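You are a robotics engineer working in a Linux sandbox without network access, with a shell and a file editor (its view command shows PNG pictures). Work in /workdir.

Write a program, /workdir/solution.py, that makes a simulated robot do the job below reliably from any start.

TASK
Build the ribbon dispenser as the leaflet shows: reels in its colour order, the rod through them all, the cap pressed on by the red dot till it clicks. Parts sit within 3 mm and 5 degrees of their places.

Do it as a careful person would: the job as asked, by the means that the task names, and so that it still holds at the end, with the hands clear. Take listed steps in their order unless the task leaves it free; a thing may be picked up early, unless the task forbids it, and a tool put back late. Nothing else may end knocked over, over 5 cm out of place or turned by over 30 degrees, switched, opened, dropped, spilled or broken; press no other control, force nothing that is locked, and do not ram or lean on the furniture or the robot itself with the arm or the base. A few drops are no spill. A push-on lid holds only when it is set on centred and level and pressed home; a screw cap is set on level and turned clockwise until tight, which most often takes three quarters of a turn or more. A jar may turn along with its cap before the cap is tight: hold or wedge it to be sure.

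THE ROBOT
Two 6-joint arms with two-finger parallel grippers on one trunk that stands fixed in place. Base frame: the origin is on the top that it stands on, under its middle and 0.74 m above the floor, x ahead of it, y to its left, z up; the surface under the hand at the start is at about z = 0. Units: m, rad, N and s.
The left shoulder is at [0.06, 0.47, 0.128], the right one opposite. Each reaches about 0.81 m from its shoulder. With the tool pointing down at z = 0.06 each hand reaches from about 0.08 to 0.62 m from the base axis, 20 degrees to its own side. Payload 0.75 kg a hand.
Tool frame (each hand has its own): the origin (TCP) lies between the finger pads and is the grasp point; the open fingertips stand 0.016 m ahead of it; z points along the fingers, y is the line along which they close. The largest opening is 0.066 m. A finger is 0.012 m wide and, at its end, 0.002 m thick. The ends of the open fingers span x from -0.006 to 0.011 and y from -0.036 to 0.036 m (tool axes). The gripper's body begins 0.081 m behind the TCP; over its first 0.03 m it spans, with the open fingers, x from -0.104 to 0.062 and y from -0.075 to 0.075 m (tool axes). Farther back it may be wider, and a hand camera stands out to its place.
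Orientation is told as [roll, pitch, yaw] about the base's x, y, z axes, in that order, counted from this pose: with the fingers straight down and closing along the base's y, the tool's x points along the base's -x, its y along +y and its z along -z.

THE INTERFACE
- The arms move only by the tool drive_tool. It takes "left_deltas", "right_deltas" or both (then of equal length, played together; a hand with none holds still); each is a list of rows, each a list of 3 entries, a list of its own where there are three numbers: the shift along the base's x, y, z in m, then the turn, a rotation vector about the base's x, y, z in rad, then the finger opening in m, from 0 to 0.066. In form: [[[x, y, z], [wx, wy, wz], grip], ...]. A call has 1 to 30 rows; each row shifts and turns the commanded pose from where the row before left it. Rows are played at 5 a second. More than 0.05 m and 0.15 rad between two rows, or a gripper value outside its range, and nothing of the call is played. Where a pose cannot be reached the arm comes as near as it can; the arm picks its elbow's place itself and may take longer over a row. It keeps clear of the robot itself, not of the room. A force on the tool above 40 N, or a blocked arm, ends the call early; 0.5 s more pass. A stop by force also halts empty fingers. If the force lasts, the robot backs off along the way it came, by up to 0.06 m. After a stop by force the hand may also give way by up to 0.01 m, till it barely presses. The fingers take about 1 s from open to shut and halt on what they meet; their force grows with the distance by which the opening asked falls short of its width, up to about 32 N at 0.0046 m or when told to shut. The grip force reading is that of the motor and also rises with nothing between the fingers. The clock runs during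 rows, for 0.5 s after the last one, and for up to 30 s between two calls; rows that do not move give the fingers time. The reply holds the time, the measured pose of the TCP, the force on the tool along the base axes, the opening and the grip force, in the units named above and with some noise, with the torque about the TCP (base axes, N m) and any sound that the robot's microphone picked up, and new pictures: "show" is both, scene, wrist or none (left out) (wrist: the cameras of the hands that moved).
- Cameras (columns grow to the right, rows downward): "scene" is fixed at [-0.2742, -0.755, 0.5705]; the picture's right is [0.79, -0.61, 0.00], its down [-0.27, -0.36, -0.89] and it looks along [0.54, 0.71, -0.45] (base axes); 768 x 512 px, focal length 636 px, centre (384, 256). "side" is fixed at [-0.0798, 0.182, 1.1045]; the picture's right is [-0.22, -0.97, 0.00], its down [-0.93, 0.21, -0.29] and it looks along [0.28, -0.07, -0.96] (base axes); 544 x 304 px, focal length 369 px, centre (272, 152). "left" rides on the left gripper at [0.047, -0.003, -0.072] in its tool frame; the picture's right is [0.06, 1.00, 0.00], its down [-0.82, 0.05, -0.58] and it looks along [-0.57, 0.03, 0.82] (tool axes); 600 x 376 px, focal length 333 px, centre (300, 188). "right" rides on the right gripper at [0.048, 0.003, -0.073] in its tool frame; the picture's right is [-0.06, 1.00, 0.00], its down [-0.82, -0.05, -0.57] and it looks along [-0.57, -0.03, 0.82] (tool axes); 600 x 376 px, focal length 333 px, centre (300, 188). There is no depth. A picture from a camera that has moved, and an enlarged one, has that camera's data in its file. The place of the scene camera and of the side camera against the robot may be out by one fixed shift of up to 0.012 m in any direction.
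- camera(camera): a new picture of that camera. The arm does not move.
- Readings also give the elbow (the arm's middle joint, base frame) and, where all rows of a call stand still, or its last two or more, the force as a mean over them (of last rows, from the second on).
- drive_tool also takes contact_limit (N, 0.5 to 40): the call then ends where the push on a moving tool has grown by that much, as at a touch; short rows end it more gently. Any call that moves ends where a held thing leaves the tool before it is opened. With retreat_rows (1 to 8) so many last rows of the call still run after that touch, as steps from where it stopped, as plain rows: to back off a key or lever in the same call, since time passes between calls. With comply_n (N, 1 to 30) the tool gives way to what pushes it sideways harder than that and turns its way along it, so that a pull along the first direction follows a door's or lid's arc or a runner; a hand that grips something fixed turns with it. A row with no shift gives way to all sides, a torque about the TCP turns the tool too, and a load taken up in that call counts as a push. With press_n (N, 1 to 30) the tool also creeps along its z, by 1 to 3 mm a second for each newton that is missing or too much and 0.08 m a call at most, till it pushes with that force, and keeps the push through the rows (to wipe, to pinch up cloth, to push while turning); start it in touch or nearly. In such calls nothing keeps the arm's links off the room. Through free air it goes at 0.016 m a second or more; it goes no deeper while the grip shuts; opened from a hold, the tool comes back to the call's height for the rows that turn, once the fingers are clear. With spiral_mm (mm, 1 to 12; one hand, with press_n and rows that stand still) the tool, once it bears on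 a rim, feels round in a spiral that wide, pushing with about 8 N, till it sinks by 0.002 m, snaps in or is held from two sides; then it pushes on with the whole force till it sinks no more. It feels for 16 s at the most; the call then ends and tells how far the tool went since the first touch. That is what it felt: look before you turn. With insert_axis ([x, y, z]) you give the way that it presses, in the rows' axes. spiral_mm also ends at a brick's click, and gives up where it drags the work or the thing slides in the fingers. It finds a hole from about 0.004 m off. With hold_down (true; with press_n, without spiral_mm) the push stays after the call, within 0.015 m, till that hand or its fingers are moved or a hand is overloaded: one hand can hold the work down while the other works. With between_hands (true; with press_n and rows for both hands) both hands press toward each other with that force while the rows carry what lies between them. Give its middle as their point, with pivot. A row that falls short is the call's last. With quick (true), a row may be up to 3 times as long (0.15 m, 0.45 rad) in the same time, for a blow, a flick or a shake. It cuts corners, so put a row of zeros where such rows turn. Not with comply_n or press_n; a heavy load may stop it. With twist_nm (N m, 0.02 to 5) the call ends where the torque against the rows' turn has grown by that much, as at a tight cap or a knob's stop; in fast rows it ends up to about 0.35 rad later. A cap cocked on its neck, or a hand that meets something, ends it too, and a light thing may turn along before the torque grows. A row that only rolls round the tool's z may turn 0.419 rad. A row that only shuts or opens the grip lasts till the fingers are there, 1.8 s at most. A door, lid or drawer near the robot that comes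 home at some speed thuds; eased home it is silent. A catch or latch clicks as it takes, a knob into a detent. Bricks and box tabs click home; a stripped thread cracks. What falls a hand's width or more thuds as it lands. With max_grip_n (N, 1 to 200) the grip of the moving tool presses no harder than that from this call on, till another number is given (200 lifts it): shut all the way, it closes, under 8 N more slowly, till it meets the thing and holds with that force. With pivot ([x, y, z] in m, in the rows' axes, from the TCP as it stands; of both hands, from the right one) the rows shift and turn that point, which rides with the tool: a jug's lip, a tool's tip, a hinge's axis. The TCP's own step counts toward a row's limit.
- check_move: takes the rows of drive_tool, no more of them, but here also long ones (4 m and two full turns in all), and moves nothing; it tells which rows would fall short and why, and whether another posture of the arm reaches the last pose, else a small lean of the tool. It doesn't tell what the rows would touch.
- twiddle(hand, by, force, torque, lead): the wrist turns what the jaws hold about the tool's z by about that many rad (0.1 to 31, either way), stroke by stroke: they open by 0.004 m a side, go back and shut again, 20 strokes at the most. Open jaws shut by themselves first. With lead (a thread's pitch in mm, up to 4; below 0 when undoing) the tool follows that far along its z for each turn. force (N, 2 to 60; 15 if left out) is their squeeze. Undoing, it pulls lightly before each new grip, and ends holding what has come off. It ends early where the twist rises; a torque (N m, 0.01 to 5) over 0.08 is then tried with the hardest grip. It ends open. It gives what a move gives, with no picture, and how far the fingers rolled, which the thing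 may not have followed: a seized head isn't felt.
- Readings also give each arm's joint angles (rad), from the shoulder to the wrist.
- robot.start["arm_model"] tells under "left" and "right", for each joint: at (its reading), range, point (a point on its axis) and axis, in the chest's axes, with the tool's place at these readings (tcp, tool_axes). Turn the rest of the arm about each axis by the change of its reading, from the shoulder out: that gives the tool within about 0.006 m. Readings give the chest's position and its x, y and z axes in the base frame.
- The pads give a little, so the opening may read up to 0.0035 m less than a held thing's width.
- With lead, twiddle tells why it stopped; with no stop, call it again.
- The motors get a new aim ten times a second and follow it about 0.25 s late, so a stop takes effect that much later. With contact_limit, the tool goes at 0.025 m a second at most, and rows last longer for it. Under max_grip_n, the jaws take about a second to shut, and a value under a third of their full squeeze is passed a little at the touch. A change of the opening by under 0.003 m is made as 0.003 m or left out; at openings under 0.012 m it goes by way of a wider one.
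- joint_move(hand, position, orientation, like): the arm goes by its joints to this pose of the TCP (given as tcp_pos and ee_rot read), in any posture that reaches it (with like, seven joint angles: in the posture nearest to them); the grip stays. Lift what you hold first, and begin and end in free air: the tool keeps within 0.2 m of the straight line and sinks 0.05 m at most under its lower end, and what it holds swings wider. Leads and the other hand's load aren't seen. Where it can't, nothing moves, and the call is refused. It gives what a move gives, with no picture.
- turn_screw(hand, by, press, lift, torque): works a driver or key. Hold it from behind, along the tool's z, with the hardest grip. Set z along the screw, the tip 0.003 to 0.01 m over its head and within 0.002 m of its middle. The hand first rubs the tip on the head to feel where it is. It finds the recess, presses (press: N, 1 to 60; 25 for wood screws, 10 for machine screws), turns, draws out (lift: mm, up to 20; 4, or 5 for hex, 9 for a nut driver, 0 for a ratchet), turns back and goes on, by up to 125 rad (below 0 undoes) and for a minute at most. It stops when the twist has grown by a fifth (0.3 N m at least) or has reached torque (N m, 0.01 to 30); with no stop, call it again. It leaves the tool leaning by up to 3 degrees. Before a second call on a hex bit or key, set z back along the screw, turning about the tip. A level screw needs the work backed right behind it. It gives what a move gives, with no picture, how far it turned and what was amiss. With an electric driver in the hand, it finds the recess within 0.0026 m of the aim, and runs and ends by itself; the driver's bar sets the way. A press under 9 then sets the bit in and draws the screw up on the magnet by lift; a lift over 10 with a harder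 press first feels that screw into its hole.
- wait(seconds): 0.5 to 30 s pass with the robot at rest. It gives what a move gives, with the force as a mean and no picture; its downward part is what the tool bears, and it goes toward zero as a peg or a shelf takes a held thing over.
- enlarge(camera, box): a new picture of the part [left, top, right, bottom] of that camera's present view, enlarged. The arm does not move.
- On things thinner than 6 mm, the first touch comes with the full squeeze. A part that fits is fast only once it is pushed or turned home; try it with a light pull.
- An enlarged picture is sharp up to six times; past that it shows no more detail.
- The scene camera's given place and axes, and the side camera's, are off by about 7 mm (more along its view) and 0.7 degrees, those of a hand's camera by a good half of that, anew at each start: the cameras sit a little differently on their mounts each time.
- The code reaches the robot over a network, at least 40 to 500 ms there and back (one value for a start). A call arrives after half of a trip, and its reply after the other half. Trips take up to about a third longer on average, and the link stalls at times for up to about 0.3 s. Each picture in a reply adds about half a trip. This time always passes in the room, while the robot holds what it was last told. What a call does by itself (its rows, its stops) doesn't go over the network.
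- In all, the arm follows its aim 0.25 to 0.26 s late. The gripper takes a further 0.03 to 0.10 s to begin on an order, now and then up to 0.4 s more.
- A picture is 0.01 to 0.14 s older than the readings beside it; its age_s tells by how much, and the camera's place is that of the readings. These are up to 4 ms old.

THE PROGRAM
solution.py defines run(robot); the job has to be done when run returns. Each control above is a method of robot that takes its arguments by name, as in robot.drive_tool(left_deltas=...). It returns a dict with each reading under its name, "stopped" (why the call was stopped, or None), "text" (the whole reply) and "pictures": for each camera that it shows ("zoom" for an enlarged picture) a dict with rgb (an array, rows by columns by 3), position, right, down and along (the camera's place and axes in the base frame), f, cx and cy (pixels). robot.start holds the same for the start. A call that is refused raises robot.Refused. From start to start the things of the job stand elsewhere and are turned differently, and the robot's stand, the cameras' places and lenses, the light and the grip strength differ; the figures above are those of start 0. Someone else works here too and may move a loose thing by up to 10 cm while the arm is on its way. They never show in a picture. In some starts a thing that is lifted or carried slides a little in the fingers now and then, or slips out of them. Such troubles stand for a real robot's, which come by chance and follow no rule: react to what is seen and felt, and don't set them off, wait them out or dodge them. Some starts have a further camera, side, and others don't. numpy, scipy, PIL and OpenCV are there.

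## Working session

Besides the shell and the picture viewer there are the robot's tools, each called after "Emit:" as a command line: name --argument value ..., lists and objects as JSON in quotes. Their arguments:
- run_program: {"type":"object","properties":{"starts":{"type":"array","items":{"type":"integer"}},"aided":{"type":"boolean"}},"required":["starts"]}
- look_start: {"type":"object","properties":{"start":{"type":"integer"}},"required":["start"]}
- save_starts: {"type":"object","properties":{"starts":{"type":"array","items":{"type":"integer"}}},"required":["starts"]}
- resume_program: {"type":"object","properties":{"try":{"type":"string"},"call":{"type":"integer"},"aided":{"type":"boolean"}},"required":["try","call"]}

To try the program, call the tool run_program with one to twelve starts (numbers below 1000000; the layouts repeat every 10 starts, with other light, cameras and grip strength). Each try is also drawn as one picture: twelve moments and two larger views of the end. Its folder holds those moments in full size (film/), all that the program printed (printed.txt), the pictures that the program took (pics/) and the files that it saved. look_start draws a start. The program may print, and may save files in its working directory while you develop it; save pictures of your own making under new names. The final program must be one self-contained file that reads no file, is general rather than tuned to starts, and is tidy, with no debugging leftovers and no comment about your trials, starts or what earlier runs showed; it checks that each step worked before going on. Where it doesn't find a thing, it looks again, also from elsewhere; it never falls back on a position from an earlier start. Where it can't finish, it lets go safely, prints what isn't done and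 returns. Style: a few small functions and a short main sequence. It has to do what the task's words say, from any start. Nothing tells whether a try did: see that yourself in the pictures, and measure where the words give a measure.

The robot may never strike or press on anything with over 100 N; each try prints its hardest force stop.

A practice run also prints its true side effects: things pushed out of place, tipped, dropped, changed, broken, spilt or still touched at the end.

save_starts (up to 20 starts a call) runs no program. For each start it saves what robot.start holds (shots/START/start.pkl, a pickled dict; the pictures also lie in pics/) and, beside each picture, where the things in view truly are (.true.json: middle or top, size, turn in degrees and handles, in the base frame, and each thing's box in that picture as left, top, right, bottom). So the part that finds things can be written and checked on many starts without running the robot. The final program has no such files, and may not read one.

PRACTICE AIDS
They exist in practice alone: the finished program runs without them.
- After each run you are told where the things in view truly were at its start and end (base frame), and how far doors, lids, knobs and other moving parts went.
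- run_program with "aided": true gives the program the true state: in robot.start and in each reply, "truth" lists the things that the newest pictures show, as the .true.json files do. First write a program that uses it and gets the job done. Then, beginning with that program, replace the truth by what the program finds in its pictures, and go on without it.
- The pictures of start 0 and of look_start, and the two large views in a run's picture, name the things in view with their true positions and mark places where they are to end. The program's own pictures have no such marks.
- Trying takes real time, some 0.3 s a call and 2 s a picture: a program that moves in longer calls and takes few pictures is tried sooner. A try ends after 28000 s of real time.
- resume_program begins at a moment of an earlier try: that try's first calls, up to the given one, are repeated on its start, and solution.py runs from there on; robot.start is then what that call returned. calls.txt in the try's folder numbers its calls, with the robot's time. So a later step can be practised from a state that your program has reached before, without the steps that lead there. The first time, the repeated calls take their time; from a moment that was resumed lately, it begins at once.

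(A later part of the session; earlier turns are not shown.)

```bash
cd /workdir && cat src/f_bench.py
```

```text
# ---------------------------------------------------------------- what is where

REEL_ORDER = ("red", "yellow", "green", "blue")
AXIS = shift(0, 10, 48.5)
ARM_DOUBT = np.r_[[0.03] * 6, 1, 1, 1, 0.01, 0.01, 0.01]
NUDGED, PUSHED = (np.diag(np.r_[np.zeros(24), push] ** 2) for push in ([0.3, 0.3, 0.002], [100, 100, 1]))
SHAFT_HOLD, KNOB_HOLD = (52, 0, 6), (-15, 0, 0)


@dataclass(eq=False)
class Part:
    """A part of the kit. It lies loose at a pose, is in a hand, or is on the base at a pose in the base's frame."""

    name: str
    shape: Shape
    colour: str
    heights: tuple      # of its origin: on its rest, and on the bare table
    width: float        # between the fingers
    holds: list         # the tool's place on it, its lean and its roll round the part, the best first
    seat: np.ndarray    # its place in the base's frame
    play: tuple         # how freely it lies there
    clear: tuple        # the offset from the seat at which it is clear of everything
    pose = on_base = in_hand = hand = taken = None
    searches = 0


def kit():
    def holds(place, leans, roll=0):
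        return [(place, lean, roll) for lean in leans]

    cheeks = [Part("cheek", CHEEK, "pale", (49, 41), 56, holds((0, 0, -3), (20, 25, 30, 15, 35, 10, 0, -8)),
                   AXIS @ shift(x), (0.5, 0.3, 0.5, 0.5, 1, 0.5), (x / 40, 0, 35)) for x in (-80, 80)]
    reels = [Part(f"{colour} reel", REEL, colour, (38, 28), 55,
                  holds((inward, 0, 3), (20, 25, 15, 30)) + holds((inward, 0, 10), (15, 5, -10), -28)
                  + holds((inward, 0, 3), (10, 0)), AXIS @ shift(x), (2, 0.5, 0.5, 1, 1.5, 1.5), (2 * inward, 0, 70))
             for colour, x, inward in zip(REEL_ORDER, (-60, -20, 20, 60), (3, 0, 0, -3))]
    rod = Part("rod", ROD, "dark", (24, 11), 8, holds(SHAFT_HOLD, (15, 10, 20, 5, 0, -5)),
               AXIS @ shift(-86), (3, 1, 1.5, 1, 1, 0.7), (-222, 0, 0))
    cap = Part("cap", CAP, "red", (20, 11), 22, holds((4, 0, 12.5), (20, 15, 10, 5, 0, -5, -10)),
               AXIS @ shift(99), (3, 1, 1, 1, 2, 2), (35, 0, 0))
    bar_holds = [hold for x, roll in itertools.product((0, 40), (0, -13, -26))
                 for hold in holds((x, 0, 13.5), (5, -5, 12, -10), roll)]
    bar = Part("guide bar", BAR, "dark", (24, 6), 18, bar_holds,
               shift(0, -39, 27), (0.7, 0.7, 3, 2, 2, 0.5), (0, -4, 45))
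    return cheeks, reels, rod, cap, bar


class Bench:
    def __init__(self, robot):
        self.left, self.right = Arm(robot, "left"), Arm(robot, "right")
        self.cheeks, self.reels, self.rod, self.cap, self.bar = kit()
        self.parts = [*self.cheeks, *self.reels, self.rod, self.cap, self.bar]
        self.base = self.level = self.helper = self.post = None
        self.lost = True
        self.doubt = np.diag(np.r_[ARM_DOUBT, ARM_DOUBT, 0, 0, 0] ** 2) + PUSHED

    def where(self, part):
        if part.hand:
            return part.hand.at @ part.in_hand
        return part.pose if part.on_base is None else self.base @ part.on_base

    def off_seat(self, part):
        """How far the part is from its place, in millimetres and degrees."""
        return twist(inv(self.base @ part.seat) @ self.where(part)) / RADIANS

    def threaded(self, part):
        return part is self.rod and self.off_seat(part)[0] > -183 and np.linalg.norm(self.off_seat(part)[1:3]) < 15

    def other(self, arm):
        return self.left if arm is self.right else self.right

    def held(self, arm):
        return next((part for part in self.parts if part.hand is arm), None)

    def placed(self):
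        return [part for part in self.parts if part.on_base is not None]

    def assembly(self):
        """The base and what is on it, as one shape."""
        shape = Shape().add(BASE, pose())
        for part in self.placed():
            shape.add(part.shape, part.on_base)
        return shape

    def covers(self, but=()):
        """Everything known that may hide something from a camera."""
        bodies = [Body(part.shape, self.where(part)) for part in self.parts
                  if part not in but and self.where(part) is not None]
        bodies += [Body(BASE, self.base)] if self.base is not None and BASE not in but else []
        return [Body(hand_cover(arm.opening), arm.at) for arm in (self.left, self.right)] + bodies

    def learn(self, arm, seen):
        """The base lies flat and mostly stays put: what a sight of it says against that is an error of the arm."""
        if self.level is None:
            self.level = shift(*seen.pose[:2, 3]) @ turn(Z, heading(seen.pose))
        tool, slopes = arm.at, np.zeros((6, 27))
        own = np.hstack([arm.chain(arm.joints + arm.errors[:6])[1], np.kron(np.eye(2), tool[:3, :3])])
        own[:3] += np.cross(own[3:].T, seen.pose[:3, 3] - tool[:3, 3]).T
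        slopes[:, np.arange(12) + 12 * (arm is self.right)], slopes[[0, 1, 5], [24, 25, 26]] = -own, 1
        to_base = np.kron(np.eye(2), self.level[:3, :3].T)
        slopes, miss = to_base @ slopes, to_base @ way(self.level, seen.pose)
        noise = np.diag((2 * seen.doubt) ** 2 + (RADIANS * [0.4, 0.4, 0.4, 0.15, 0.15, 0.15]) ** 2)
        for doubt in (self.doubt + NUDGED, self.doubt + PUSHED):
            weights = np.linalg.inv(slopes @ doubt @ slopes.T + noise)
            say("   learn", arm.side, miss / RADIANS, "chi", miss @ weights @ miss)
            if miss @ weights @ miss < 25:
                gain = doubt @ slopes.T @ weights
                step, self.doubt = gain @ miss, doubt - gain @ slopes @ doubt
                self.left.errors, self.right.errors = self.left.errors + step[:12], self.right.errors + step[12:24]
                self.level = moved(self.level, np.r_[step[24:26], 0, 0, 0, step[26]])
                break
        self.base = arm.at @ inv(tool) @ seen.pose

    def locate(self, view, slack=2, sweep=True):
        """The base as the view shows it, with the parts on it as further landmarks."""
        at, slack = self.base, slack * np.array([1, 1, 1, 0.3, 0.3, 0.5])
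        covers = self.covers(but=[BASE, *self.placed()])
        if sweep:
            guesses = around(at, (-3, 3), (-2, 2)) + around(at, range(-18, 19, 6), range(-12, 13, 6))
            at = best_fit([view], self.assembly(), guesses, covers, slack, good=0.87).pose
        base = Body(BASE, at, slack)
        bodies = [base, *(Body(part.shape, at @ part.on_base, part.play, base) for part in self.placed())]
        fit([view], bodies, covers, (5, 3) if sweep else (10, 5, 3))
        note(f"sight {tw(inv(self.base) @ base.pose).round(1)}", view, bodies, covers)
        if sweep and sum((body.match - 0.63) * body.seen for body in bodies) <= 0:
            self.lost, self.doubt = True, self.doubt + PUSHED
            raise Trouble("the base is not where it was")
        return base

    def sight(self, arm, slack=2, sweep=True):
        """A picture by this hand, in which the base is found; its camera's pose is given in the base's frame."""
        view, part = arm.look(), self.held(arm)
        if part and not self.helper and not self.threaded(part):
            self.check_grip(part, [view])
        base = self.locate(view, slack, sweep)
        view.pose = inv(base.pose) @ view.pose
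        self.learn(arm, base)
        return view

    def follow(self):
        """See how far the base has slid since the last watch, by the helper's camera, which has stood still."""
        view = self.helper.look()
        view.pose = self.post
        self.base = self.base @ untwist(twist(inv(self.base) @ self.locate(view).pose) * [1, 1, 0, 0, 0, 1])

    def measure(self, part, views, guesses, slack):
        """Fit a part that is in a hand or on the base to the pictures. Tells how well they show it, 0 if not."""
        body = best_fit(views, part.shape, guesses, self.covers(but=[part]), slack)
        for view in views: note(f"measure {part.name} {tw(inv(guesses[0]) @ body.pose).round(1)}", view, [body], self.covers(but=[part]))
        shown = body.match > 0.65 and body.seen > 20
        if shown and part.hand:
            part.in_hand = inv(part.hand.at) @ body.pose
        elif shown:
            part.on_base = inv(self.base) @ body.pose
        return shown * body.match

    def check_grip(self, part, views):
        """See how the part sits in the fingers; it may have slid and turned there."""
        before, size = self.where(part), np.linalg.norm(carry(part.in_hand, part.shape.dots[:, :3]), axis=1).max()
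        roll = 1.5 if part.shape is CHEEK else 0.05
        for xs, zs in (((-5, 0, 5), (-4, 0, 4, 8)), (range(-15, 16, 5), range(-4, 25, 4))):
            slips = around(before, xs, (0,), zs, np.arange(-2, 3) * 280 / size, part.hand.at)
            match = self.measure(part, views, [self.where(part), *slips[1:]], (2, 0.7, 2, roll, 3, 1.5))
            if match > 0.77:
                return
        if not match:
            raise Trouble(f"the {part.name} is not seen in the fingers")

    def watch(self, arm):
        """See where the base is, and how the part in this hand sits in it; the helper adds a second picture."""
        part = self.held(arm)
        if self.helper and self.threaded(part):
            return self.follow()
        views = [self.sight(self.helper), self.sight(arm, sweep=False)] if self.helper else [self.sight(arm)]
        for view in views:
            view.pose = self.base @ view.pose
        self.post = views[0].pose
        if part and self.helper:
            self.check_grip(part, views)
        return views
```

```bash
cd /workdir && cat src/a_geom.py src/b_shapes.py src/d_arm.py
```

```text
import itertools
from contextlib import suppress
from dataclasses import dataclass

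import cv2
import numpy as np
from scipy.spatial import ConvexHull
from scipy.spatial.transform import Rotation

X, Y, Z = np.eye(3)
RADIANS = np.r_[1, 1, 1, np.radians([1, 1, 1])]


# ---------------------------------------------------------------- poses (4 x 4, millimetres)

def pose(place=(0, 0, 0), axes=np.eye(3)):
    matrix = np.eye(4)
    matrix[:3, :3], matrix[:3, 3] = axes, place
    return matrix


def shift(x=0.0, y=0.0, z=0.0):
    return pose((x, y, z))


def spin(vector):
    return cv2.Rodrigues(np.asarray(vector, float))[0]


def turn(axis, degrees):
    return pose(axes=spin(np.radians(degrees) * axis))


def inv(matrix):
    return np.linalg.inv(matrix)


def carry(matrix, points):
    return np.asarray(points, float) @ matrix[:3, :3].T + matrix[:3, 3]


def unit(vector):
    return vector / np.maximum(np.linalg.norm(vector, axis=-1, keepdims=True), 1e-12)


def twist(matrix):
    """A pose as a shift and a rotation vector."""
    return np.r_[matrix[:3, 3], Rotation.from_matrix(matrix[:3, :3]).as_rotvec()]


def untwist(step):
    return pose(step[:3], spin(step[3:]))


def way(start, end):
    """The shift and the rotation vector, both along the robot's axes, that lead from one pose to another."""
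    return np.r_[end[:3, 3] - start[:3, 3], Rotation.from_matrix(end[:3, :3] @ start[:3, :3].T).as_rotvec()]


def moved(start, step):
    return pose(start[:3, 3] + step[:3], spin(step[3:]) @ start[:3, :3])


def gap(a, b):
    """The distance and the angle in degrees between two poses."""
    step = twist(inv(a) @ b)
    return np.linalg.norm(step[:3]), np.degrees(np.linalg.norm(step[3:]))


def around(at, xs=(0,), ys=(0,), zs=(0,), pitches=(0,), frame=None):
    """The pose, and a grid of poses round it along the axes of the frame (its own, if none is given)."""
    frame = at if frame is None else frame
    return [at] + [frame @ shift(x, y, z) @ turn(Y, pitch) @ inv(frame) @ at
                   for x, y, z, pitch in itertools.product(xs, ys, zs, pitches)]


def heading(matrix):
    return np.degrees(np.arctan2(matrix[1, 0], matrix[0, 0]))


# ---------------------------------------------------------------- shapes

class Shape:
    """Convex solids, which hide what is behind them, and points along the edges that pictures show."""

    def __init__(self):
        self.solids, self.corners, self.dots = [], [], np.zeros((0, 14))

    def edge(self, a, b, face, other, smooth=False):
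        count = max(1, round(np.linalg.norm(b - a) / 1.5))
        along = a + np.outer((np.arange(count) + 0.5) / count, b - a)
        rest = np.tile(np.r_[unit(b - a), face, other, smooth, np.linalg.norm(b - a) / count], (count, 1))
        self.dots = np.vstack([self.dots, np.hstack([along, rest])])

    def solid(self, points, edges=True, standing=False):
        hull = ConvexHull(points)
        self.solids.append(np.unique(hull.equations.round(6), axis=0))
        self.corners.append(hull.points[hull.vertices])
        for i, j in itertools.product(range(len(hull.simplices)), range(3)):
            face, other = hull.equations[[i, hull.neighbors[i, j]], :3]
            on_ground = standing and min(face[2], other[2]) < -0.99
            if edges and i < hull.neighbors[i, j] and face @ other < 0.9999 and not on_ground:
                self.edge(*hull.points[np.delete(hull.simplices[i], j)], face, other, face @ other > 0.85)
        return self

    def box(self, xs, ys, zs, standing=True, edges=True):
        return self.solid(np.array(list(itertools.product(xs, ys, zs)), float), edges, standing)

    def lathe(self, centre, axis, profile, standing=False):
        return self.solid(np.vstack([ring(np.add(centre, at * axis), axis, r) for at, r in profile]), True, standing)

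    def outline(self, points, face):
        points = np.asarray(points, float)
        for a, b in zip(points, np.roll(points, 1, axis=0)):
            self.edge(a, b, face, face)
        return self

    def add(self, other, at):
        axes = at[:3, :3].T
        for planes in other.solids:
            self.solids.append(np.c_[planes[:, :3] @ axes, planes[:, 3] - planes[:, :3] @ axes @ at[:3, 3]])
        self.corners += [carry(at, corners) for corners in other.corners]
        directions = other.dots[:, 3:12] @ np.kron(np.eye(3), axes)
        self.dots = np.vstack([self.dots, np.c_[carry(at, other.dots[:, :3]), directions, other.dots[:, 12:]]])
        return self


def ring(centre, axis, radius, count=40):
    angles = np.arange(count) * 2 * np.pi / count
    return centre + radius * (np.outer(np.cos(angles), np.roll(axis, 1)) + np.outer(np.sin(angles), np.roll(axis, 2)))


def hidden(eye, points, bodies):
    """Which of the points lie in or behind one of the bodies, seen from the eye."""
    result = np.zeros(len(points), bool)
    for body in bodies:
        back = inv(body.pose)
        start, ends = carry(back, eye), carry(back, points)
        for planes in body.shape.solids:
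            a = planes[:, :3] @ start + planes[:, 3] + 0.05
            b = ends @ planes[:, :3].T + planes[:, 3] + 0.05
            cross = a / np.where(np.abs(a - b) < 1e-9, 1e-9, a - b)
            enter = np.where(a > b, cross, 0).max(axis=1)
            leave = np.where(a <= b, cross, 1).min(axis=1)
            result |= (0 < enter) & (enter < np.minimum(leave, 1))
    return result


# ---------------------------------------------------------------- the kit (x runs along the rod, toward the red dot)

def base_shape():
    shape = Shape().box((-100, 100), (-50, 50), (0, 18)).outline(ring(np.array([89, -35, 18]), Z, 6.35), Z)
    for k in (-1, 1):
        shape.box((-73.35, 73.35), (10 + k * 17.1, 10 + k * 23.9), (18, 25.7))
        shape.outline([(k * x, 10 + y, 18) for x, y in [(73.7, -20.3), (86.3, -20.3), (86.3, 20.3), (73.7, 20.3)]], Z)
        shape.lathe((k * 65, -39, 18), Z, [(0, 7), (3, 7)], standing=True)
        shape.lathe((k * 65, -39, 18), Z, [(3, 2.95), (14.7, 2.95), (17, 1.85)], standing=True)
    for x in (-39.85, 0, 39.85):
        shape.box((x - 5.55, x + 5.55), (-6.8, 26.8), (18, 28.5))
    return shape


def cheek_shape():
    """The origin is the middle of the hole."""
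    arch = [(27.9 * np.cos(a), 27.9 * np.sin(a)) for a in np.linspace(0, np.pi, 13)] + [(-27.9, -31), (27.9, -31)]
    shape = Shape().solid(np.array([(x, y, z) for y, z in arch for x in (-5.95, 5.95)]))
    shape.box((-5.95, 5.95), (-20, 20), (-41, -31), standing=False)
    shape.dots = shape.dots[(np.abs(shape.dots[:, 2] + 31) > 0.1) | (np.abs(shape.dots[:, 1]) > 20.1)]
    return shape.outline(ring(5.95 * X, X, 5), X).outline(ring(-5.95 * X, X, 5), -X)


def reel_shape():
    shape = Shape().lathe((0, 0, 0), X, [(-10.5, 26.2), (10.5, 26.2)])
    for k in (-1, 1):
        shape.lathe((0, 0, 0), X, [(k * 12, 28), (k * 10.5, 28)])
        shape.outline(ring(k * 12 * X, X, 7.55), k * X).outline(ring(k * 12 * X, X, 15), k * X)
    return shape


def rod_shape():
    """The origin is where the shaft leaves the knob."""
    shape = Shape().lathe((0, 0, 0), X, [(0, 3.95), (185, 3.95), (187, 2.2)])
    return shape.lathe((0, 0, 0), X, [(-26, 7), (-22, 11), (-3, 11), (0, 9)])


def cap_shape():
    return Shape().lathe((0, 0, 0), X, [(-12.5, 11), (8.5, 11), (12.5, 7)]).outline(ring(-12.5 * X, X, 4.5), -X)


def bar_shape():
    shape = Shape().box((-78, 78), (-9, 9), (-6, 6), standing=False)
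    for x, k in itertools.product((-65, 65), (-1, 1)):
        shape.outline(ring(np.array([x, 0, 6 * k]), Z, 3.5), k * Z)
    return shape


def board_shape():
    shape = Shape().box((-125, -5), (-40, 40), (0, 18)).box((-5, 125), (-40, 40), (0, 7.8))
    return shape.box((15, 24.5), (-40, 40), (7.8, 18)).box((105.5, 115), (-40, 40), (7.8, 18))


def rod_rest_shape():
    shape = Shape().box((-80, 80), (-20, 20), (0, 6.5))
    for x, k in itertools.product((-55, 55), (-1, 1)):
        shape.box((x - 5, x + 5), (k * 4.8, k * 20), (6.5, 24))
    return shape.box((-60, -50), (-5, 5), (6, 20), edges=False).box((50, 60), (-5, 5), (6, 20), edges=False)


def finger_shape(opening):
    """Both fingers in the tool's frame, as the hand's own camera sees them."""
    shape = Shape()
    for k in (-1, 1):
        def at(x, y, z):
            return np.array([x, k * (opening / 2 + y), z])
        for a, b in [(at(7.4, 0, 16), at(-2.4, 0, 16)), (at(-2.4, 0, 16), at(-20.7, 5.1, -34.2)),
                     (at(7.4, 1.85, 16), at(13.5, 15.2, -14.1))]:
            shape.edge(a, b, -Z, -Z)
    return shape


def hand_cover(opening):
    """The hand with a margin round it: no edge is looked for behind this."""
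    shape = Shape().box((-106, 64), (-77, 77), (-250, -79), edges=False)
    for k in (-1, 1):
        wedge = [(x, y, 17) for x in (-3.5, 8.5) for y in (-1, 3)] + [(x, y, -35) for x in (-22, 19) for y in (4, 26)]
        knuckle = list(itertools.product((-30, 30), (4.5, 70), (-38, -60)))
        for points in (wedge, knuckle):
            shape.solid(np.array(points) * [1, k, 1] + k * opening / 2 * Y, edges=False)
    return shape


BASE, CHEEK, REEL, ROD, CAP, BAR = base_shape(), cheek_shape(), reel_shape(), rod_shape(), cap_shape(), bar_shape()
BOARD, ROD_REST = board_shape(), rod_rest_shape()
PAD = np.linspace([(-2.4, 0, 16), (7.4, 0, 16)], [(-13.7, 0, -15), (13.7, 0, -15)], 12).reshape(-1, 3)


# ---------------------------------------------------------------- the arms

OPEN = 66.0
JOINTS = [0, 1, 3, 4, 5, 6]
BENT = np.array([-np.inf, -np.inf, 0.45, -np.inf, -np.inf, -np.inf])
CAMERA_MOUNT = {"left": untwist(np.array([47.6, -3.0, -73.3, -0.490, -0.461, 1.459])),
                "right": untwist(np.array([47.5, 2.9, -74.0, -0.469, -0.498, 1.574]))}


class Trouble(Exception):
    """A step did not work."""


class Arm:
    """One arm. Its poses are true ones: the readings with the errors of the joints and the tool taken out."""

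    def __init__(self, robot, side):
        self.robot, self.side = robot, side
        model, chest = robot.start["arm_model"][side], 1000 * np.array(robot.start["chest position"])
        self.pivots, self.axes = 1000 * np.array(model["point"])[JOINTS] + chest, unit(np.array(model["axis"])[JOINTS])
        self.zero, self.limits = np.array(model["at"])[JOINTS], np.array(model["range"])[JOINTS]
        self.home = pose(1000 * np.array(model["tcp"]) + chest,
                         Rotation.from_matrix(np.transpose(model["tool_axes"])).as_matrix())
        self.errors, self.sag = np.zeros(12), np.zeros(6)
        self.grip, self.eye, self.mounted, self.clicked = OPEN, CAMERA_MOUNT[side], False, False
        self.read(robot.start)
        self.aim = self.joints

    def chain(self, joints):
        """The tool's pose at these joint angles, and how it moves with each of them."""
        frame, pivots, axes = np.eye(4), [], []
        for pivot, axis, angle in zip(self.pivots, self.axes, joints - self.zero):
            pivots.append(carry(frame, pivot))
            axes.append(frame[:3, :3] @ axis)
            frame = frame @ pose(pivot, spin(angle * axis)) @ pose(-pivot)
        tool = frame @ self.home
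        return tool, np.vstack([np.cross(axes, tool[:3, 3] - pivots).T, np.transpose(axes)])

    def solve(self, goal, joints):
        joints = np.maximum(joints, BENT)
        for _ in range(20):
            tool, slopes = self.chain(joints)
            step = np.linalg.solve(slopes, way(tool, goal))
            joints = joints + step / max(1, np.abs(step).max() / 0.3)
            if np.abs(step).max() < 1e-4:
                return joints
        raise Trouble(f"the {self.side} arm does not reach far enough")

    def read(self, reply):
        axes = Rotation.from_euler("xyz", reply[f"{self.side}_ee_rot"]).as_matrix() @ np.diag([-1, 1, -1])
        told = pose(1000 * np.array(reply[f"{self.side}_tcp_pos"]), axes)
        self.joints = np.array(reply[f"{self.side}_joint angles"])[JOINTS]
        with suppress(Trouble):
            self.joints = self.solve(told, self.joints)
        self.opening, self.force = 1000 * reply[f"{self.side}_opening"], np.array(reply[f"{self.side}_force"])
        self.clicked |= any(sound in str(reply.get("heard")) for sound in ("snap", "click"))

    def tool(self, joints):
        return self.chain(joints + self.errors[:6])[0] @ untwist(self.errors[6:])

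    @property
    def at(self):
        return self.tool(self.joints)

    def path(self, goals, pace=25):
        """The joint readings, row by row, along straight lines through these poses."""
        start, path = self.at, [self.joints]
        for goal in goals:
            step = way(start, goal)
            count = int(max(np.linalg.norm(step[:3]), 250 * np.linalg.norm(step[3:])) / pace) + 1
            for share in np.arange(1, count + 1) / count:
                tool = moved(start, share * step) @ inv(untwist(self.errors[6:]))
                path.append(self.solve(tool, path[-1] + self.errors[:6]) - self.errors[:6])
            start = goal
        if np.any(path[1:] < self.limits[:, 0] + 0.02) or np.any(path[1:] > self.limits[:, 1] - 0.02):
            raise Trouble(f"a joint of the {self.side} arm is at its end")

    def rows(self, aims, whole=False):
        tools, rows = [self.chain(aim)[0] for aim in (self.aim, *aims)], []
        for start, end in zip(tools, tools[1:]):
            step = way(start, end) * [0.001, 0.001, 0.001, 1, 1, 1]
            count = 1 if whole else int(max(np.linalg.norm(step[:3]) / 0.049, np.linalg.norm(step[3:]) / 0.149)) + 1
            rows += [[(step[:3] / count).tolist(), (step[3:] / count).tolist(), self.grip / 1000]] * count
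        return rows

    def reaches(self, *goals):
        try:
            rows = self.rows([self.path(goals[:count + 1])[-1] + self.sag for count in range(len(goals))], whole=True)
            text = self.robot.check_move(**{f"{self.side}_deltas": rows})["text"]
        except (Trouble, self.robot.Refused):
            return False
        if "would fall short" in text: say("   unreachable", text[:300].replace("\n", " "))
        return "would fall short" not in text

    def dead_band(self, at):
        """By how much each joint's aim must lead to beat its friction, which grows with the shoulder's load."""
        reach = np.linalg.norm((carry(at, -200 * Z) - self.pivots[0])[:2])
        return np.array([2.1, np.interp(reach, (200, 400), (12.3, 17.8)), 6.4, 0.9, 2.7, 0.9]) / 1000

    def move(self, *goals, pace=25, free=True):
        """Go through the poses. In free air, what is left of the way goes into the sag."""
        path = self.path(goals, pace)
        steps = np.diff(path, axis=0)
        senses = np.sign(steps) * (np.abs(steps) > 0.0005)
        leads = senses * self.dead_band(goals[-1])
        aims = [path[0] + leads[0], *(path[1:] + leads)]
        play({self: np.array([*aims, aims[-1], aims[-1], path[-1]]) + self.sag})
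        if free:
            miss = np.clip((path[-1] - self.joints) * np.abs(senses[-1]), -0.025, 0.025)
            self.sag = self.sag + (0.8 if np.abs(path[-1] - path[0]).max() > 0.1 else 0.5) * miss

    def settle(self, *goals, within=1.2, pace=25):
        """Go through the poses and end close to the last one, unless something is in the way."""
        sag = self.sag
        self.move(*goals, pace=pace)
        for _ in range(7):
            distance, angle = gap(self.at, goals[-1])
            if self.force[2] > 16 and distance > 2:
                self.sag = sag
                raise Trouble(f"the {self.side} hand met something")
            if max(distance, 2 * angle) < within:
                break
            self.move(goals[-1])

    def relax(self):
        play({self: [self.joints + self.sag] * 3})

    def fingers(self, opening):
        self.grip = opening
        play({self: [self.aim] * 3})

    def look(self):
        return View(self.robot.camera(camera=self.side)["pictures"][self.side], self.at @ self.eye)


def play(plans):
    """Move the arms together through their joint aims."""
    robot, rows = next(iter(plans)).robot, {arm: arm.rows(aims) for arm, aims in plans.items()}
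    for first in range(0, max(map(len, rows.values())), 30):
        try:
            reply = robot.drive_tool(**{f"{arm.side}_deltas": rows[arm][first:first + 30] for arm in plans})
        except robot.Refused as refusal:
            raise Trouble(f"a move was refused: {refusal}") from refusal
        cut_short = reply["stopped"] or "out of reach" in reply["text"]
        for arm, aims in plans.items():
            arm.read(reply)
            arm.aim = arm.joints + arm.sag if cut_short else aims[-1]
        if cut_short:
            raise Trouble(f"a move was cut short: {reply['stopped'] or 'out of reach'}")
```

```bash
cd /workdir && cat src/c_fit.py src/e_see.py; cat dev/z_debug.py; cat dev/build.sh; ls dev runs | head -100
```

```text
# ---------------------------------------------------------------- fitting shapes to pictures

class Body:
    """A shape at a pose. A fit may move it by about its slack (mm and degrees, own axes), and with its carrier."""

    def __init__(self, shape, at, slack=None, carrier=None):
        self.shape, self.pose, self.guess, self.slack, self.carrier = shape, at, at, slack, carrier
        self.match, self.seen, self.doubt = 0.0, 0.0, None


class View:
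    """A picture and the pose of its camera (x to the right, y down, z ahead)."""

    def __init__(self, picture, at):
        self.pose, self.rgb = at, picture["rgb"]
        self.image = cv2.GaussianBlur(np.sqrt(self.rgb.astype(np.float32) + 4) * 16, (0, 0), 0.8)
        self.f, self.centre = picture["f"], np.array([picture["cx"], picture["cy"]]) - 0.5
        self.size = np.array(self.rgb.shape[1::-1])

    def project(self, points):
        local = carry(inv(self.pose), points)
        return self.f * local[..., :2] / np.maximum(local[..., 2:], 1e-3) + self.centre

    def inside(self, pixels, margin=0):
        return np.all((pixels >= margin) & (pixels <= self.size - 1 - margin), axis=-1)

    def sample(self, pixels, image=None):
        pixels = pixels.astype(np.float32)
        image = self.image if image is None else image
        return cv2.remap(image, pixels[..., 0], pixels[..., 1], cv2.INTER_LINEAR, borderMode=cv2.BORDER_REPLICATE)


def visible_edges(view, body, bodies):
    """The body's edge points that the view shows: their own coordinates, pixel normals and pixel lengths."""
    dots = body.shape.dots
    to_eye = unit(carry(inv(body.pose), view.pose[:3, 3]) - dots[:, :3])
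    front, other = (dots[:, 6:9] * to_eye).sum(1), (dots[:, 9:12] * to_eye).sum(1)
    dots = dots[np.where(dots[:, 12] > 0, front * other < 0, np.maximum(front, other) > 0.03)]
    dots = dots[view.inside(view.project(carry(body.pose, dots[:, :3])), 3)]
    dots = dots[~hidden(view.pose[:3, 3], carry(body.pose, dots[:, :3]), bodies)]
    pixels = view.project(carry(body.pose, dots[:, :3]))
    along = view.project(carry(body.pose, dots[:, :3] + dots[:, 3:6] * dots[:, 13:])) - pixels
    return dots[:, :3], unit(along[:, ::-1] * [1, -1]), np.linalg.norm(along, axis=1)


def edge_candidates(view, pixels, normals, reach):
    """The four strongest colour steps along each normal, as offsets in pixels and strengths."""
    steps = np.arange(-reach - 1, reach + 1.01, 0.5)
    line = pixels[:, None] + steps[None, :, None] * normals[:, None]
    side = normals[:, None, ::-1] * [1, -1]
    colours = sum(view.sample(line + k * side) for k in (-1.5, 0, 1.5)) / 3
    slope = np.linalg.norm(colours[:, 2:] - colours[:, :-2], axis=2)
    before, here, after = slope[:, :-2], slope[:, 1:-1], slope[:, 2:]
    strength = np.where((here >= before) & (here > after), here, 0)
    offset = steps[2:-2] + 0.25 * (before - after) / np.minimum(before - 2 * here + after, -1e-6)
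    best = np.argsort(-strength, axis=1)[:, :4]
    return np.take_along_axis(offset, best, 1), np.take_along_axis(strength, best, 1)


class Trace:
    """The edge points of one body in one view, with the places where the picture may show them."""

    def __init__(self, view, body, bodies, reach):
        self.view, self.body = view, body
        self.points, self.normals, length = visible_edges(view, body, bodies)
        self.share = np.minimum(length / 4, 1)
        if len(self.points):
            self.pixels = view.project(carry(body.pose, self.points))
            self.offsets, strength = edge_candidates(view, self.pixels, self.normals, reach)
            self.trust = np.clip(strength - 1.5, 0, None) ** 2 / (strength ** 2 + 25)

    def misses(self, spread):
        """How far the likeliest colour step lies from each edge point, and how much it counts."""
        moved = ((self.view.project(carry(self.body.pose, self.points)) - self.pixels) * self.normals).sum(1)
        misses = self.offsets - moved[:, None]
        weights = self.trust * np.exp(-0.5 * (misses / spread) ** 2)
        rows, best = np.arange(len(misses)), weights.argmax(1)
        return misses[rows, best], weights[rows, best]

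    def slopes(self, mover):
        """The pixels by which the edge points move along their normals as that body moves."""
        if mover not in (self.body, self.body.carrier):
            return np.zeros((len(self.points), 6))
        world = carry(self.body.pose, self.points)
        local = carry(inv(self.view.pose), world)
        pull = np.c_[self.normals, -(self.normals * local[:, :2]).sum(1) / local[:, 2]] * self.view.f / local[:, 2:]
        pull = pull @ self.view.pose[:3, :3].T @ mover.pose[:3, :3]
        return np.c_[pull, np.cross(carry(inv(mover.pose), world), pull)]


def fit(views, bodies, covers, reaches=(10, 5, 3)):
    """Move the bodies until their edges lie on those in the pictures."""
    stiffness = np.concatenate([body.slack * RADIANS for body in bodies]) ** -2.0
    for reach in reaches:
        traces = [Trace(view, body, [*bodies, *covers], reach) for view in views for body in bodies]
        traces = [trace for trace in traces if len(trace.points)]
        for spread in reach * np.array([0.6, 0.5, 0.4, 0.3, 0.25, 0.25]):
            normal = np.diag(stiffness)
            right = -stiffness * np.concatenate([twist(inv(body.guess) @ body.pose) for body in bodies])
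            for trace in traces:
                misses, weights = trace.misses(spread)
                slopes = np.hstack([trace.slopes(body) for body in bodies])
                weighted = slopes.T * weights * trace.share / spread ** 2
                normal, right = normal + weighted @ slopes, right + weighted @ misses
            for body, step in zip(bodies, np.linalg.solve(normal, right).reshape(-1, 6)):
                motion = body.pose @ untwist(step) @ inv(body.pose)
                body.pose = motion @ body.pose
                for load in (other for other in bodies if other.carrier is body):
                    load.pose, load.guess = motion @ load.pose, motion @ load.guess
    for body, doubt in zip(bodies, np.sqrt(np.diag(np.linalg.inv(normal))).reshape(-1, 6)):
        own = [trace for trace in traces if trace.body is body]
        body.doubt, body.seen = doubt, sum(trace.share.sum() for trace in own)
        body.match = sum(trace.share @ np.minimum(3 * trace.misses(1.0)[1], 1) for trace in own) / max(body.seen, 1)


def fitted(views, shape, guess, covers, slack, reaches=(10, 5, 3)):
    body = Body(shape, guess, slack)
    fit(views, [body], covers, reaches)
    return body


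def merit(body):
    return body.match * body.seen ** 0.25


def best_fit(views, shape, guesses, covers, slack, good=0.9):
    """Fit from the first guess and, unless that fits well, from the others: one of those must do clearly better."""
    body = fitted(views, shape, guesses[0], covers, slack)
    if body.match > good:
        return body
    rival = max((fitted(views, shape, guess, covers, slack) for guess in guesses[1:]), key=merit)
    return rival if merit(rival) > 1.05 * merit(body) and rival.match > body.match else body


def apart(body, covers):
    return all(gap(body.pose, cover.pose)[0] > 20 for cover in covers)


def scatter_fit(view, shape, at, covers, spread):
    """Fit a thing that may have tumbled by about this much, from ever closer scatters round the best fit so far."""
    middle, random = pose(shape.dots[:, :3].mean(axis=0)), np.random.default_rng(0)
    body = Body(shape, at)
    for share in (1, 1, 0.5, 0.25):
        steps = random.normal(size=(50, 6)) * share * RADIANS * spread
        rivals = [fitted([view], shape, body.pose @ middle @ untwist(step) @ inv(middle), covers,
                         0.5 + np.divide(spread, 2), (16, 10, 5, 3)) for step in steps]
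        body = max([body, *(rival for rival in rivals if apart(rival, covers))], key=merit)
    return body


# ---------------------------------------------------------------- finding things by colour and outline

HUES = {"red": (-2, 10, 0.35), "dark": (19, 10.5, 0.13), "pale": (34.5, 6.5, 0.18),
        "yellow": (48, 8, 0.35), "green": (128, 25, 0.2), "blue": (223, 15, 0.3)}
TABLE = np.mgrid[-90:430:5, -520:520:5, :1].reshape(3, -1).T


def colour_mask(view, colour):
    """Where the picture has this colour, with the pale table top taken as white."""
    image = cv2.GaussianBlur(view.rgb.astype(np.float32), (0, 0), 1) + 1
    low, high = image.min(axis=2), image.max(axis=2)
    white = np.median(image[(low > 0.6 * high) & (low >= 0.75 * np.percentile(low, 97))], axis=0)
    hue, saturation, value = cv2.split(cv2.cvtColor(image / white, cv2.COLOR_RGB2HSV))
    middle, width, least = HUES[colour]
    return (np.abs((hue - middle + 180) % 360 - 180) < width) & (saturation > least) & (value > 0.08)


def silhouette(view, bodies):
    mask = np.zeros(view.rgb.shape[:2], np.uint8)
    for body in bodies:
        for corners in body.shape.corners:
            pixels = view.project(carry(body.pose, corners))
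            if np.abs(pixels).max() < 1e5:
                cv2.fillConvexPoly(mask, cv2.convexHull(pixels.round().astype(np.int32)), 1)
    return mask > 0


def colour_evidence(view, colour, covers):
    """+1 where the picture has the colour, -1 where it has not, 0 behind the covers and on its rim."""
    evidence = np.where(colour_mask(view, colour), 1, -1) * ~silhouette(view, covers)
    evidence[[0, -1]] = evidence[:, [0, -1]] = 0
    return evidence.astype(np.float32)


def probes(shape):
    """Points just inside a shape, and points on a wider outline round it."""
    dots = shape.dots[np.linspace(0, len(shape.dots) - 1, 90).astype(int)]
    inner = dots[:, :3] - 2.5 * unit(dots[:, 6:9] + dots[:, 9:12])
    low, high = dots[:, :3].min(axis=0), dots[:, :3].max(axis=0)
    return inner, (dots[:, :3] + 12 * (2 * dots[:, :3] - low - high) / (high - low) * [1, 1, 0.3])[::2]


def colour_guesses(view, shape, evidence, lie):
    """The poses, lying so on the table, at which the shape covers a patch of the colour best: some for each patch."""
    inner, outer = (carry(lie, points) for points in probes(shape))
    patches = cv2.connectedComponents((cv2.dilate(evidence, np.ones((7, 7))) > 0).astype(np.uint8))[1]
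    places = TABLE[view.inside(view.project(TABLE + inner.mean(axis=0) * Z))]
    labels = patches[tuple(view.project(places + inner.mean(axis=0) * Z).astype(int).T[::-1])]
    places, labels = places[labels > 0], labels[labels > 0]
    turns = [turn(Z, yaw) @ shift(*-inner.mean(axis=0)[:2]) for yaw in range(0, 360, 10)] if len(places) else []

    def backing(points):
        return view.sample(view.project(places[:, None] + points), evidence).mean(axis=1)

    scores = np.array([backing(carry(turned, inner)) - 0.5 * backing(carry(turned, outer)) for turned in turns])
    guesses = []
    for label in sorted(set(labels), key=lambda label: -scores[:, labels == label].max())[:4]:
        own, ranked = [], np.where(labels == label, scores, 0)
        for i, j in zip(*np.unravel_index(np.argsort(-ranked, axis=None)[:300], ranked.shape)):
            guess = pose(places[j]) @ turns[i] @ lie
            if ranked[i, j] > 0.4 and len(own) < 8 and all(np.any(np.greater(gap(guess, g), (16, 15))) for g in own):
                own.append(guess)
        guesses += own
    return guesses


def search(view, shape, colour, height, covers, slack=(10, 10, 1, 1, 1, 8), whole=None, solid=0.0):
    """The best fit of the shape (or of a whole that it carries) to a patch of its colour, apart from the covers.
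    The colour has to fill the share `solid` of it, which tells a thing from its drawing."""
    evidence, steps = colour_evidence(view, colour, covers), (-12, -6, 0, 6, 12)

    def likely(body):
        inside = evidence[silhouette(view, [body])]
        return (inside > 0).sum() >= solid * (inside != 0).sum() and apart(body, covers)

    rough = [fitted([view], whole or shape, guess, covers, slack, (16, 10, 5, 3))
             for guess in colour_guesses(view, shape, evidence, shift(z=height))]
    fine = [best_fit([view], body.shape, around(body.pose, steps, steps), covers, slack, good=0.95)
            for body in sorted(filter(likely, rough), key=merit)[-2:]]
    return max(filter(likely, fine), key=merit, default=None)


import pickle as _pickle, time as _time
np.set_printoptions(precision=2, suppress=True, linewidth=200, legacy='1.25')
_S = dict(n=0, calls=0, t=0, moves=[])
_LOG = open('log.txt', 'w')
def tw(T): return twist(T) / RADIANS
def say(*a): print(f"[c{_S['calls']} t{_S['t']:.0f} p{_time.process_time():.0f}]", *[round(float(x), 2) if isinstance(x, float) else x for x in a], flush=True, file=_LOG)
def _name(shape):
    return next((k for k, v in globals().items() if v is shape and k.isupper()), None)
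def _pack(b, bodies):
    d = dict(b.__dict__); d['shape'] = _name(b.shape) or b.shape; d['carrier'] = bodies.index(b.carrier) if b.carrier in bodies else None
    if not isinstance(d['shape'], str): d['shape'] = dict(b.shape.__dict__)
    return d
def note(label, view, bodies, covers):
    _S['n'] += 1; bodies = list(bodies)
    say(f"#{_S['n']}", label, [f"{_name(b.shape)} {b.match:.2f}/{b.seen:.0f}" + (f" {tw(inv(b.guess) @ b.pose).round(1)}" if i == 0 or b.carrier is None else "") for i, b in enumerate(bodies)])
    _pickle.dump(dict(label=label, jpg=cv2.imencode('.png', view.rgb)[1], f=view.f, centre=view.centre, pose=view.pose, bodies=[_pack(b, bodies) for b in bodies], covers=[_pack(b, []) for b in covers], truth=_S.get('truth')), open(f"n{_S['n']:03d}.pkl", 'wb'))
class _Spy:
    def __init__(self, robot): self._r = robot; self.start = robot.start; self.Refused = robot.Refused
    def __getattr__(self, name):
        f = getattr(self._r, name)
        def call(**kw):
            r = f(**kw); _S['calls'] += 1; _S['t'] = r.get('time_s', _S['t'])
            if r.get('truth'): _S['truth'] = r['truth']
            extra = {k: v for k, v in r.items() if not k.startswith(('left_', 'right_', 'chest', 'left joints', 'right joints')) and k not in ('text', 'pictures', 'truth', 'time_s') and v}
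            extra.pop('stops so far', None)
            if extra and name != 'check_move': say('  <<', name, extra)
            if 'left the tool' in str(r.get('stopped')) and 'truth' in self.start:
                say('   DROP at', r['left_tcp_pos'], r['right_tcp_pos'])
                self._r.wait(seconds=2); _S['calls'] += 1
                for cam in ('left' if 'left hand' in r['stopped'] else 'right', 'scene'):
                    T = self._r.camera(camera=cam)['truth']; _S['calls'] += 1
                    for t in (T['things'] if isinstance(T, dict) else T):
                        if any(w in t['name'] for w in ('cheek', 'satin', 'bar', 'reel rod', 'rod cap')): say('   DROP', cam, t['name'], t['centre'], t.get('yaw'), t.get('tilt'))
            return r
        return call
_move = Arm.move
def _logged(self, *goals, **kw):
    q0, band = self.joints, self.dead_band(goals[-1])
    _move(self, *goals, **kw)
    _S['moves'].append(dict(side=self.side, call=_S['calls'], q0=q0, q=self.joints, goal=goals[-1], at=self.at, band=band, kw=kw, aim=self.aim, err=self.errors, force=self.force, sag=self.sag))
Arm.move = _logged
_run = run
def run(robot):
    try: _run(_Spy(robot))
    finally: _pickle.dump(_S['moves'], open('moves.pkl', 'wb'))
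_watch = Bench.watch
def _watched(self, arm, *a, **k):
    r = _watch(self, arm, *a, **k)
    for p in self.parts:
        if p.hand and _S.get('truth'):
            w = self.where(p) @ shift(80.5 if p is self.rod else 0, 0, -6.5 if p.shape is CHEEK else 0)
            T = _S['truth']; T = T['things'] if isinstance(T, dict) else T
            t = min(T, key=lambda t: np.linalg.norm(1e3 * np.array(t['centre']) - w[:3, 3]))
            b = [u for u in T if 'base' in u['name']]
            if b: _S['tb'] = b[0]
            b = _S.get('tb')
            if b:
                B = pose(1e3 * np.array(b['centre']) * [1, 1, 0]) @ turn(Z, b['yaw'])
                if B[1, 0] > 0: B = B @ turn(Z, 180)
                say('   truth', t['name'], 'rel est-true', carry(inv(self.base), w[:3, 3]) - carry(inv(B), 1e3 * np.array(t['centre'])), 'tilt', t['tilt'], 'est pitch', np.degrees(np.arcsin((inv(self.base) @ w)[2, 0])), b['centre'], b['yaw'])
    return r
Bench.watch = _watched
def _save(bench, index):
    side = lambda a: a.side if a else None
    st = dict(arms={a.side: {k: v for k, v in a.__dict__.items() if k != 'robot'} for a in (bench.left, bench.right)},
              parts=[dict(pose=p.pose, on_base=p.on_base, in_hand=p.in_hand, taken=p.taken, hand=side(p.hand)) for p in bench.parts],
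              bench={k: v for k, v in bench.__dict__.items() if k in ('base', 'level', 'lost', 'doubt', 'post')}, helper=side(bench.helper), index=index, calls=_S['calls'])
    _pickle.dump(st, open(f"state{index}.pkl", 'wb'))
    say('STEP', index, 'call', _S['calls'])
_persist = persist
_RESUME = None
def persist(bench, step, arm, part):
    index = _S['step'] = _S.get('step', -1) + 1
    if _RESUME and index < _RESUME['index']: return True
    _save(bench, index)
    return _persist(bench, step, arm, part)
_binit = Bench.__init__
def _bench_init(self, robot):
    global _RESUME
    import os
    if not os.path.exists('/workdir/dev/resume.pkl'): return _binit(self, robot)
    _RESUME = st = _pickle.load(open('/workdir/dev/resume.pkl', 'rb'))
    _ainit = Arm.__init__
    def ainit(a, robot, side): a.__dict__.update(st['arms'][side]); a.robot = robot
    Arm.__init__ = ainit; _binit(self, robot); Arm.__init__ = _ainit
    arms = {'left': self.left, 'right': self.right, None: None}
    for p, d in zip(self.parts, st['parts']): p.__dict__.update(d); p.hand = arms[d['hand']]
    self.__dict__.update(st['bench']); self.helper = arms[st['helper']]; _S['calls'] = st['calls']
Bench.__init__ = _bench_init
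#!/bin/bash
cd /workdir; cat src/[a-y]_*.py > solution.py
if [ "$1" != final ]; then cat dev/z_debug.py >> solution.py
else sed -i -E '/^\s*((for view in views|if [^:]*): )?(say|note)\(/d' solution.py; grep -nE '\b(say|note|tw)\(' solution.py; fi
python3 -c "import ast;ast.parse(open('solution.py').read())" && wc -l solution.py
dev:
an_arm.py
an_arm2.py
an_arm3.py
an_arm4.py
an_arm5.py
an_band.py
arm.pkl
band.pkl
build.sh
cal_base.py
cal_fing.py
cal_parts.py
col1.py
common.py
endchk.py
endfit.py
endnum.py
endreel.py
exlib.py
lost.pkl
lostchk.py
m1.png
m2.png
mont.py
p_reach.py
pk.py
reachtest.py
show.py
slips.py
summ.py
t1.py
t2.py
t3.py
t4.py
t5.py
t6.py
t7.py
t_cap.py
t_caprest.py
t_drop.py
t_drop2.py
t_err.py
t_force.py
t_hand.py
t_lay.py
t_limit.py
t_mast.py
t_moved.py
t_own.py
t_reach.py
t_roam.py
t_rod.py
t_search.py
t_shaft.py
t_sight.py
t_slip.py
z_debug.py

runs:
002_start4
003_start4
004_start4
005_start2
005_start5
005_start8
006_start4
007_start4
007_start8
008_start4
008_start8
009_start4
010_start4
011_start4
012_start4
013_start0
013_start1
013_start4
013_start8
014_start20
014_start21
014_start22
014_start23
014_start24
014_start25
014_start26
014_start27
014_start28
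014_start29
015_start20
015_start26
016_start26
017_start36
018_start21
018_start23
018_start26
019_start30
019_start31
019_start32
019_start33
```

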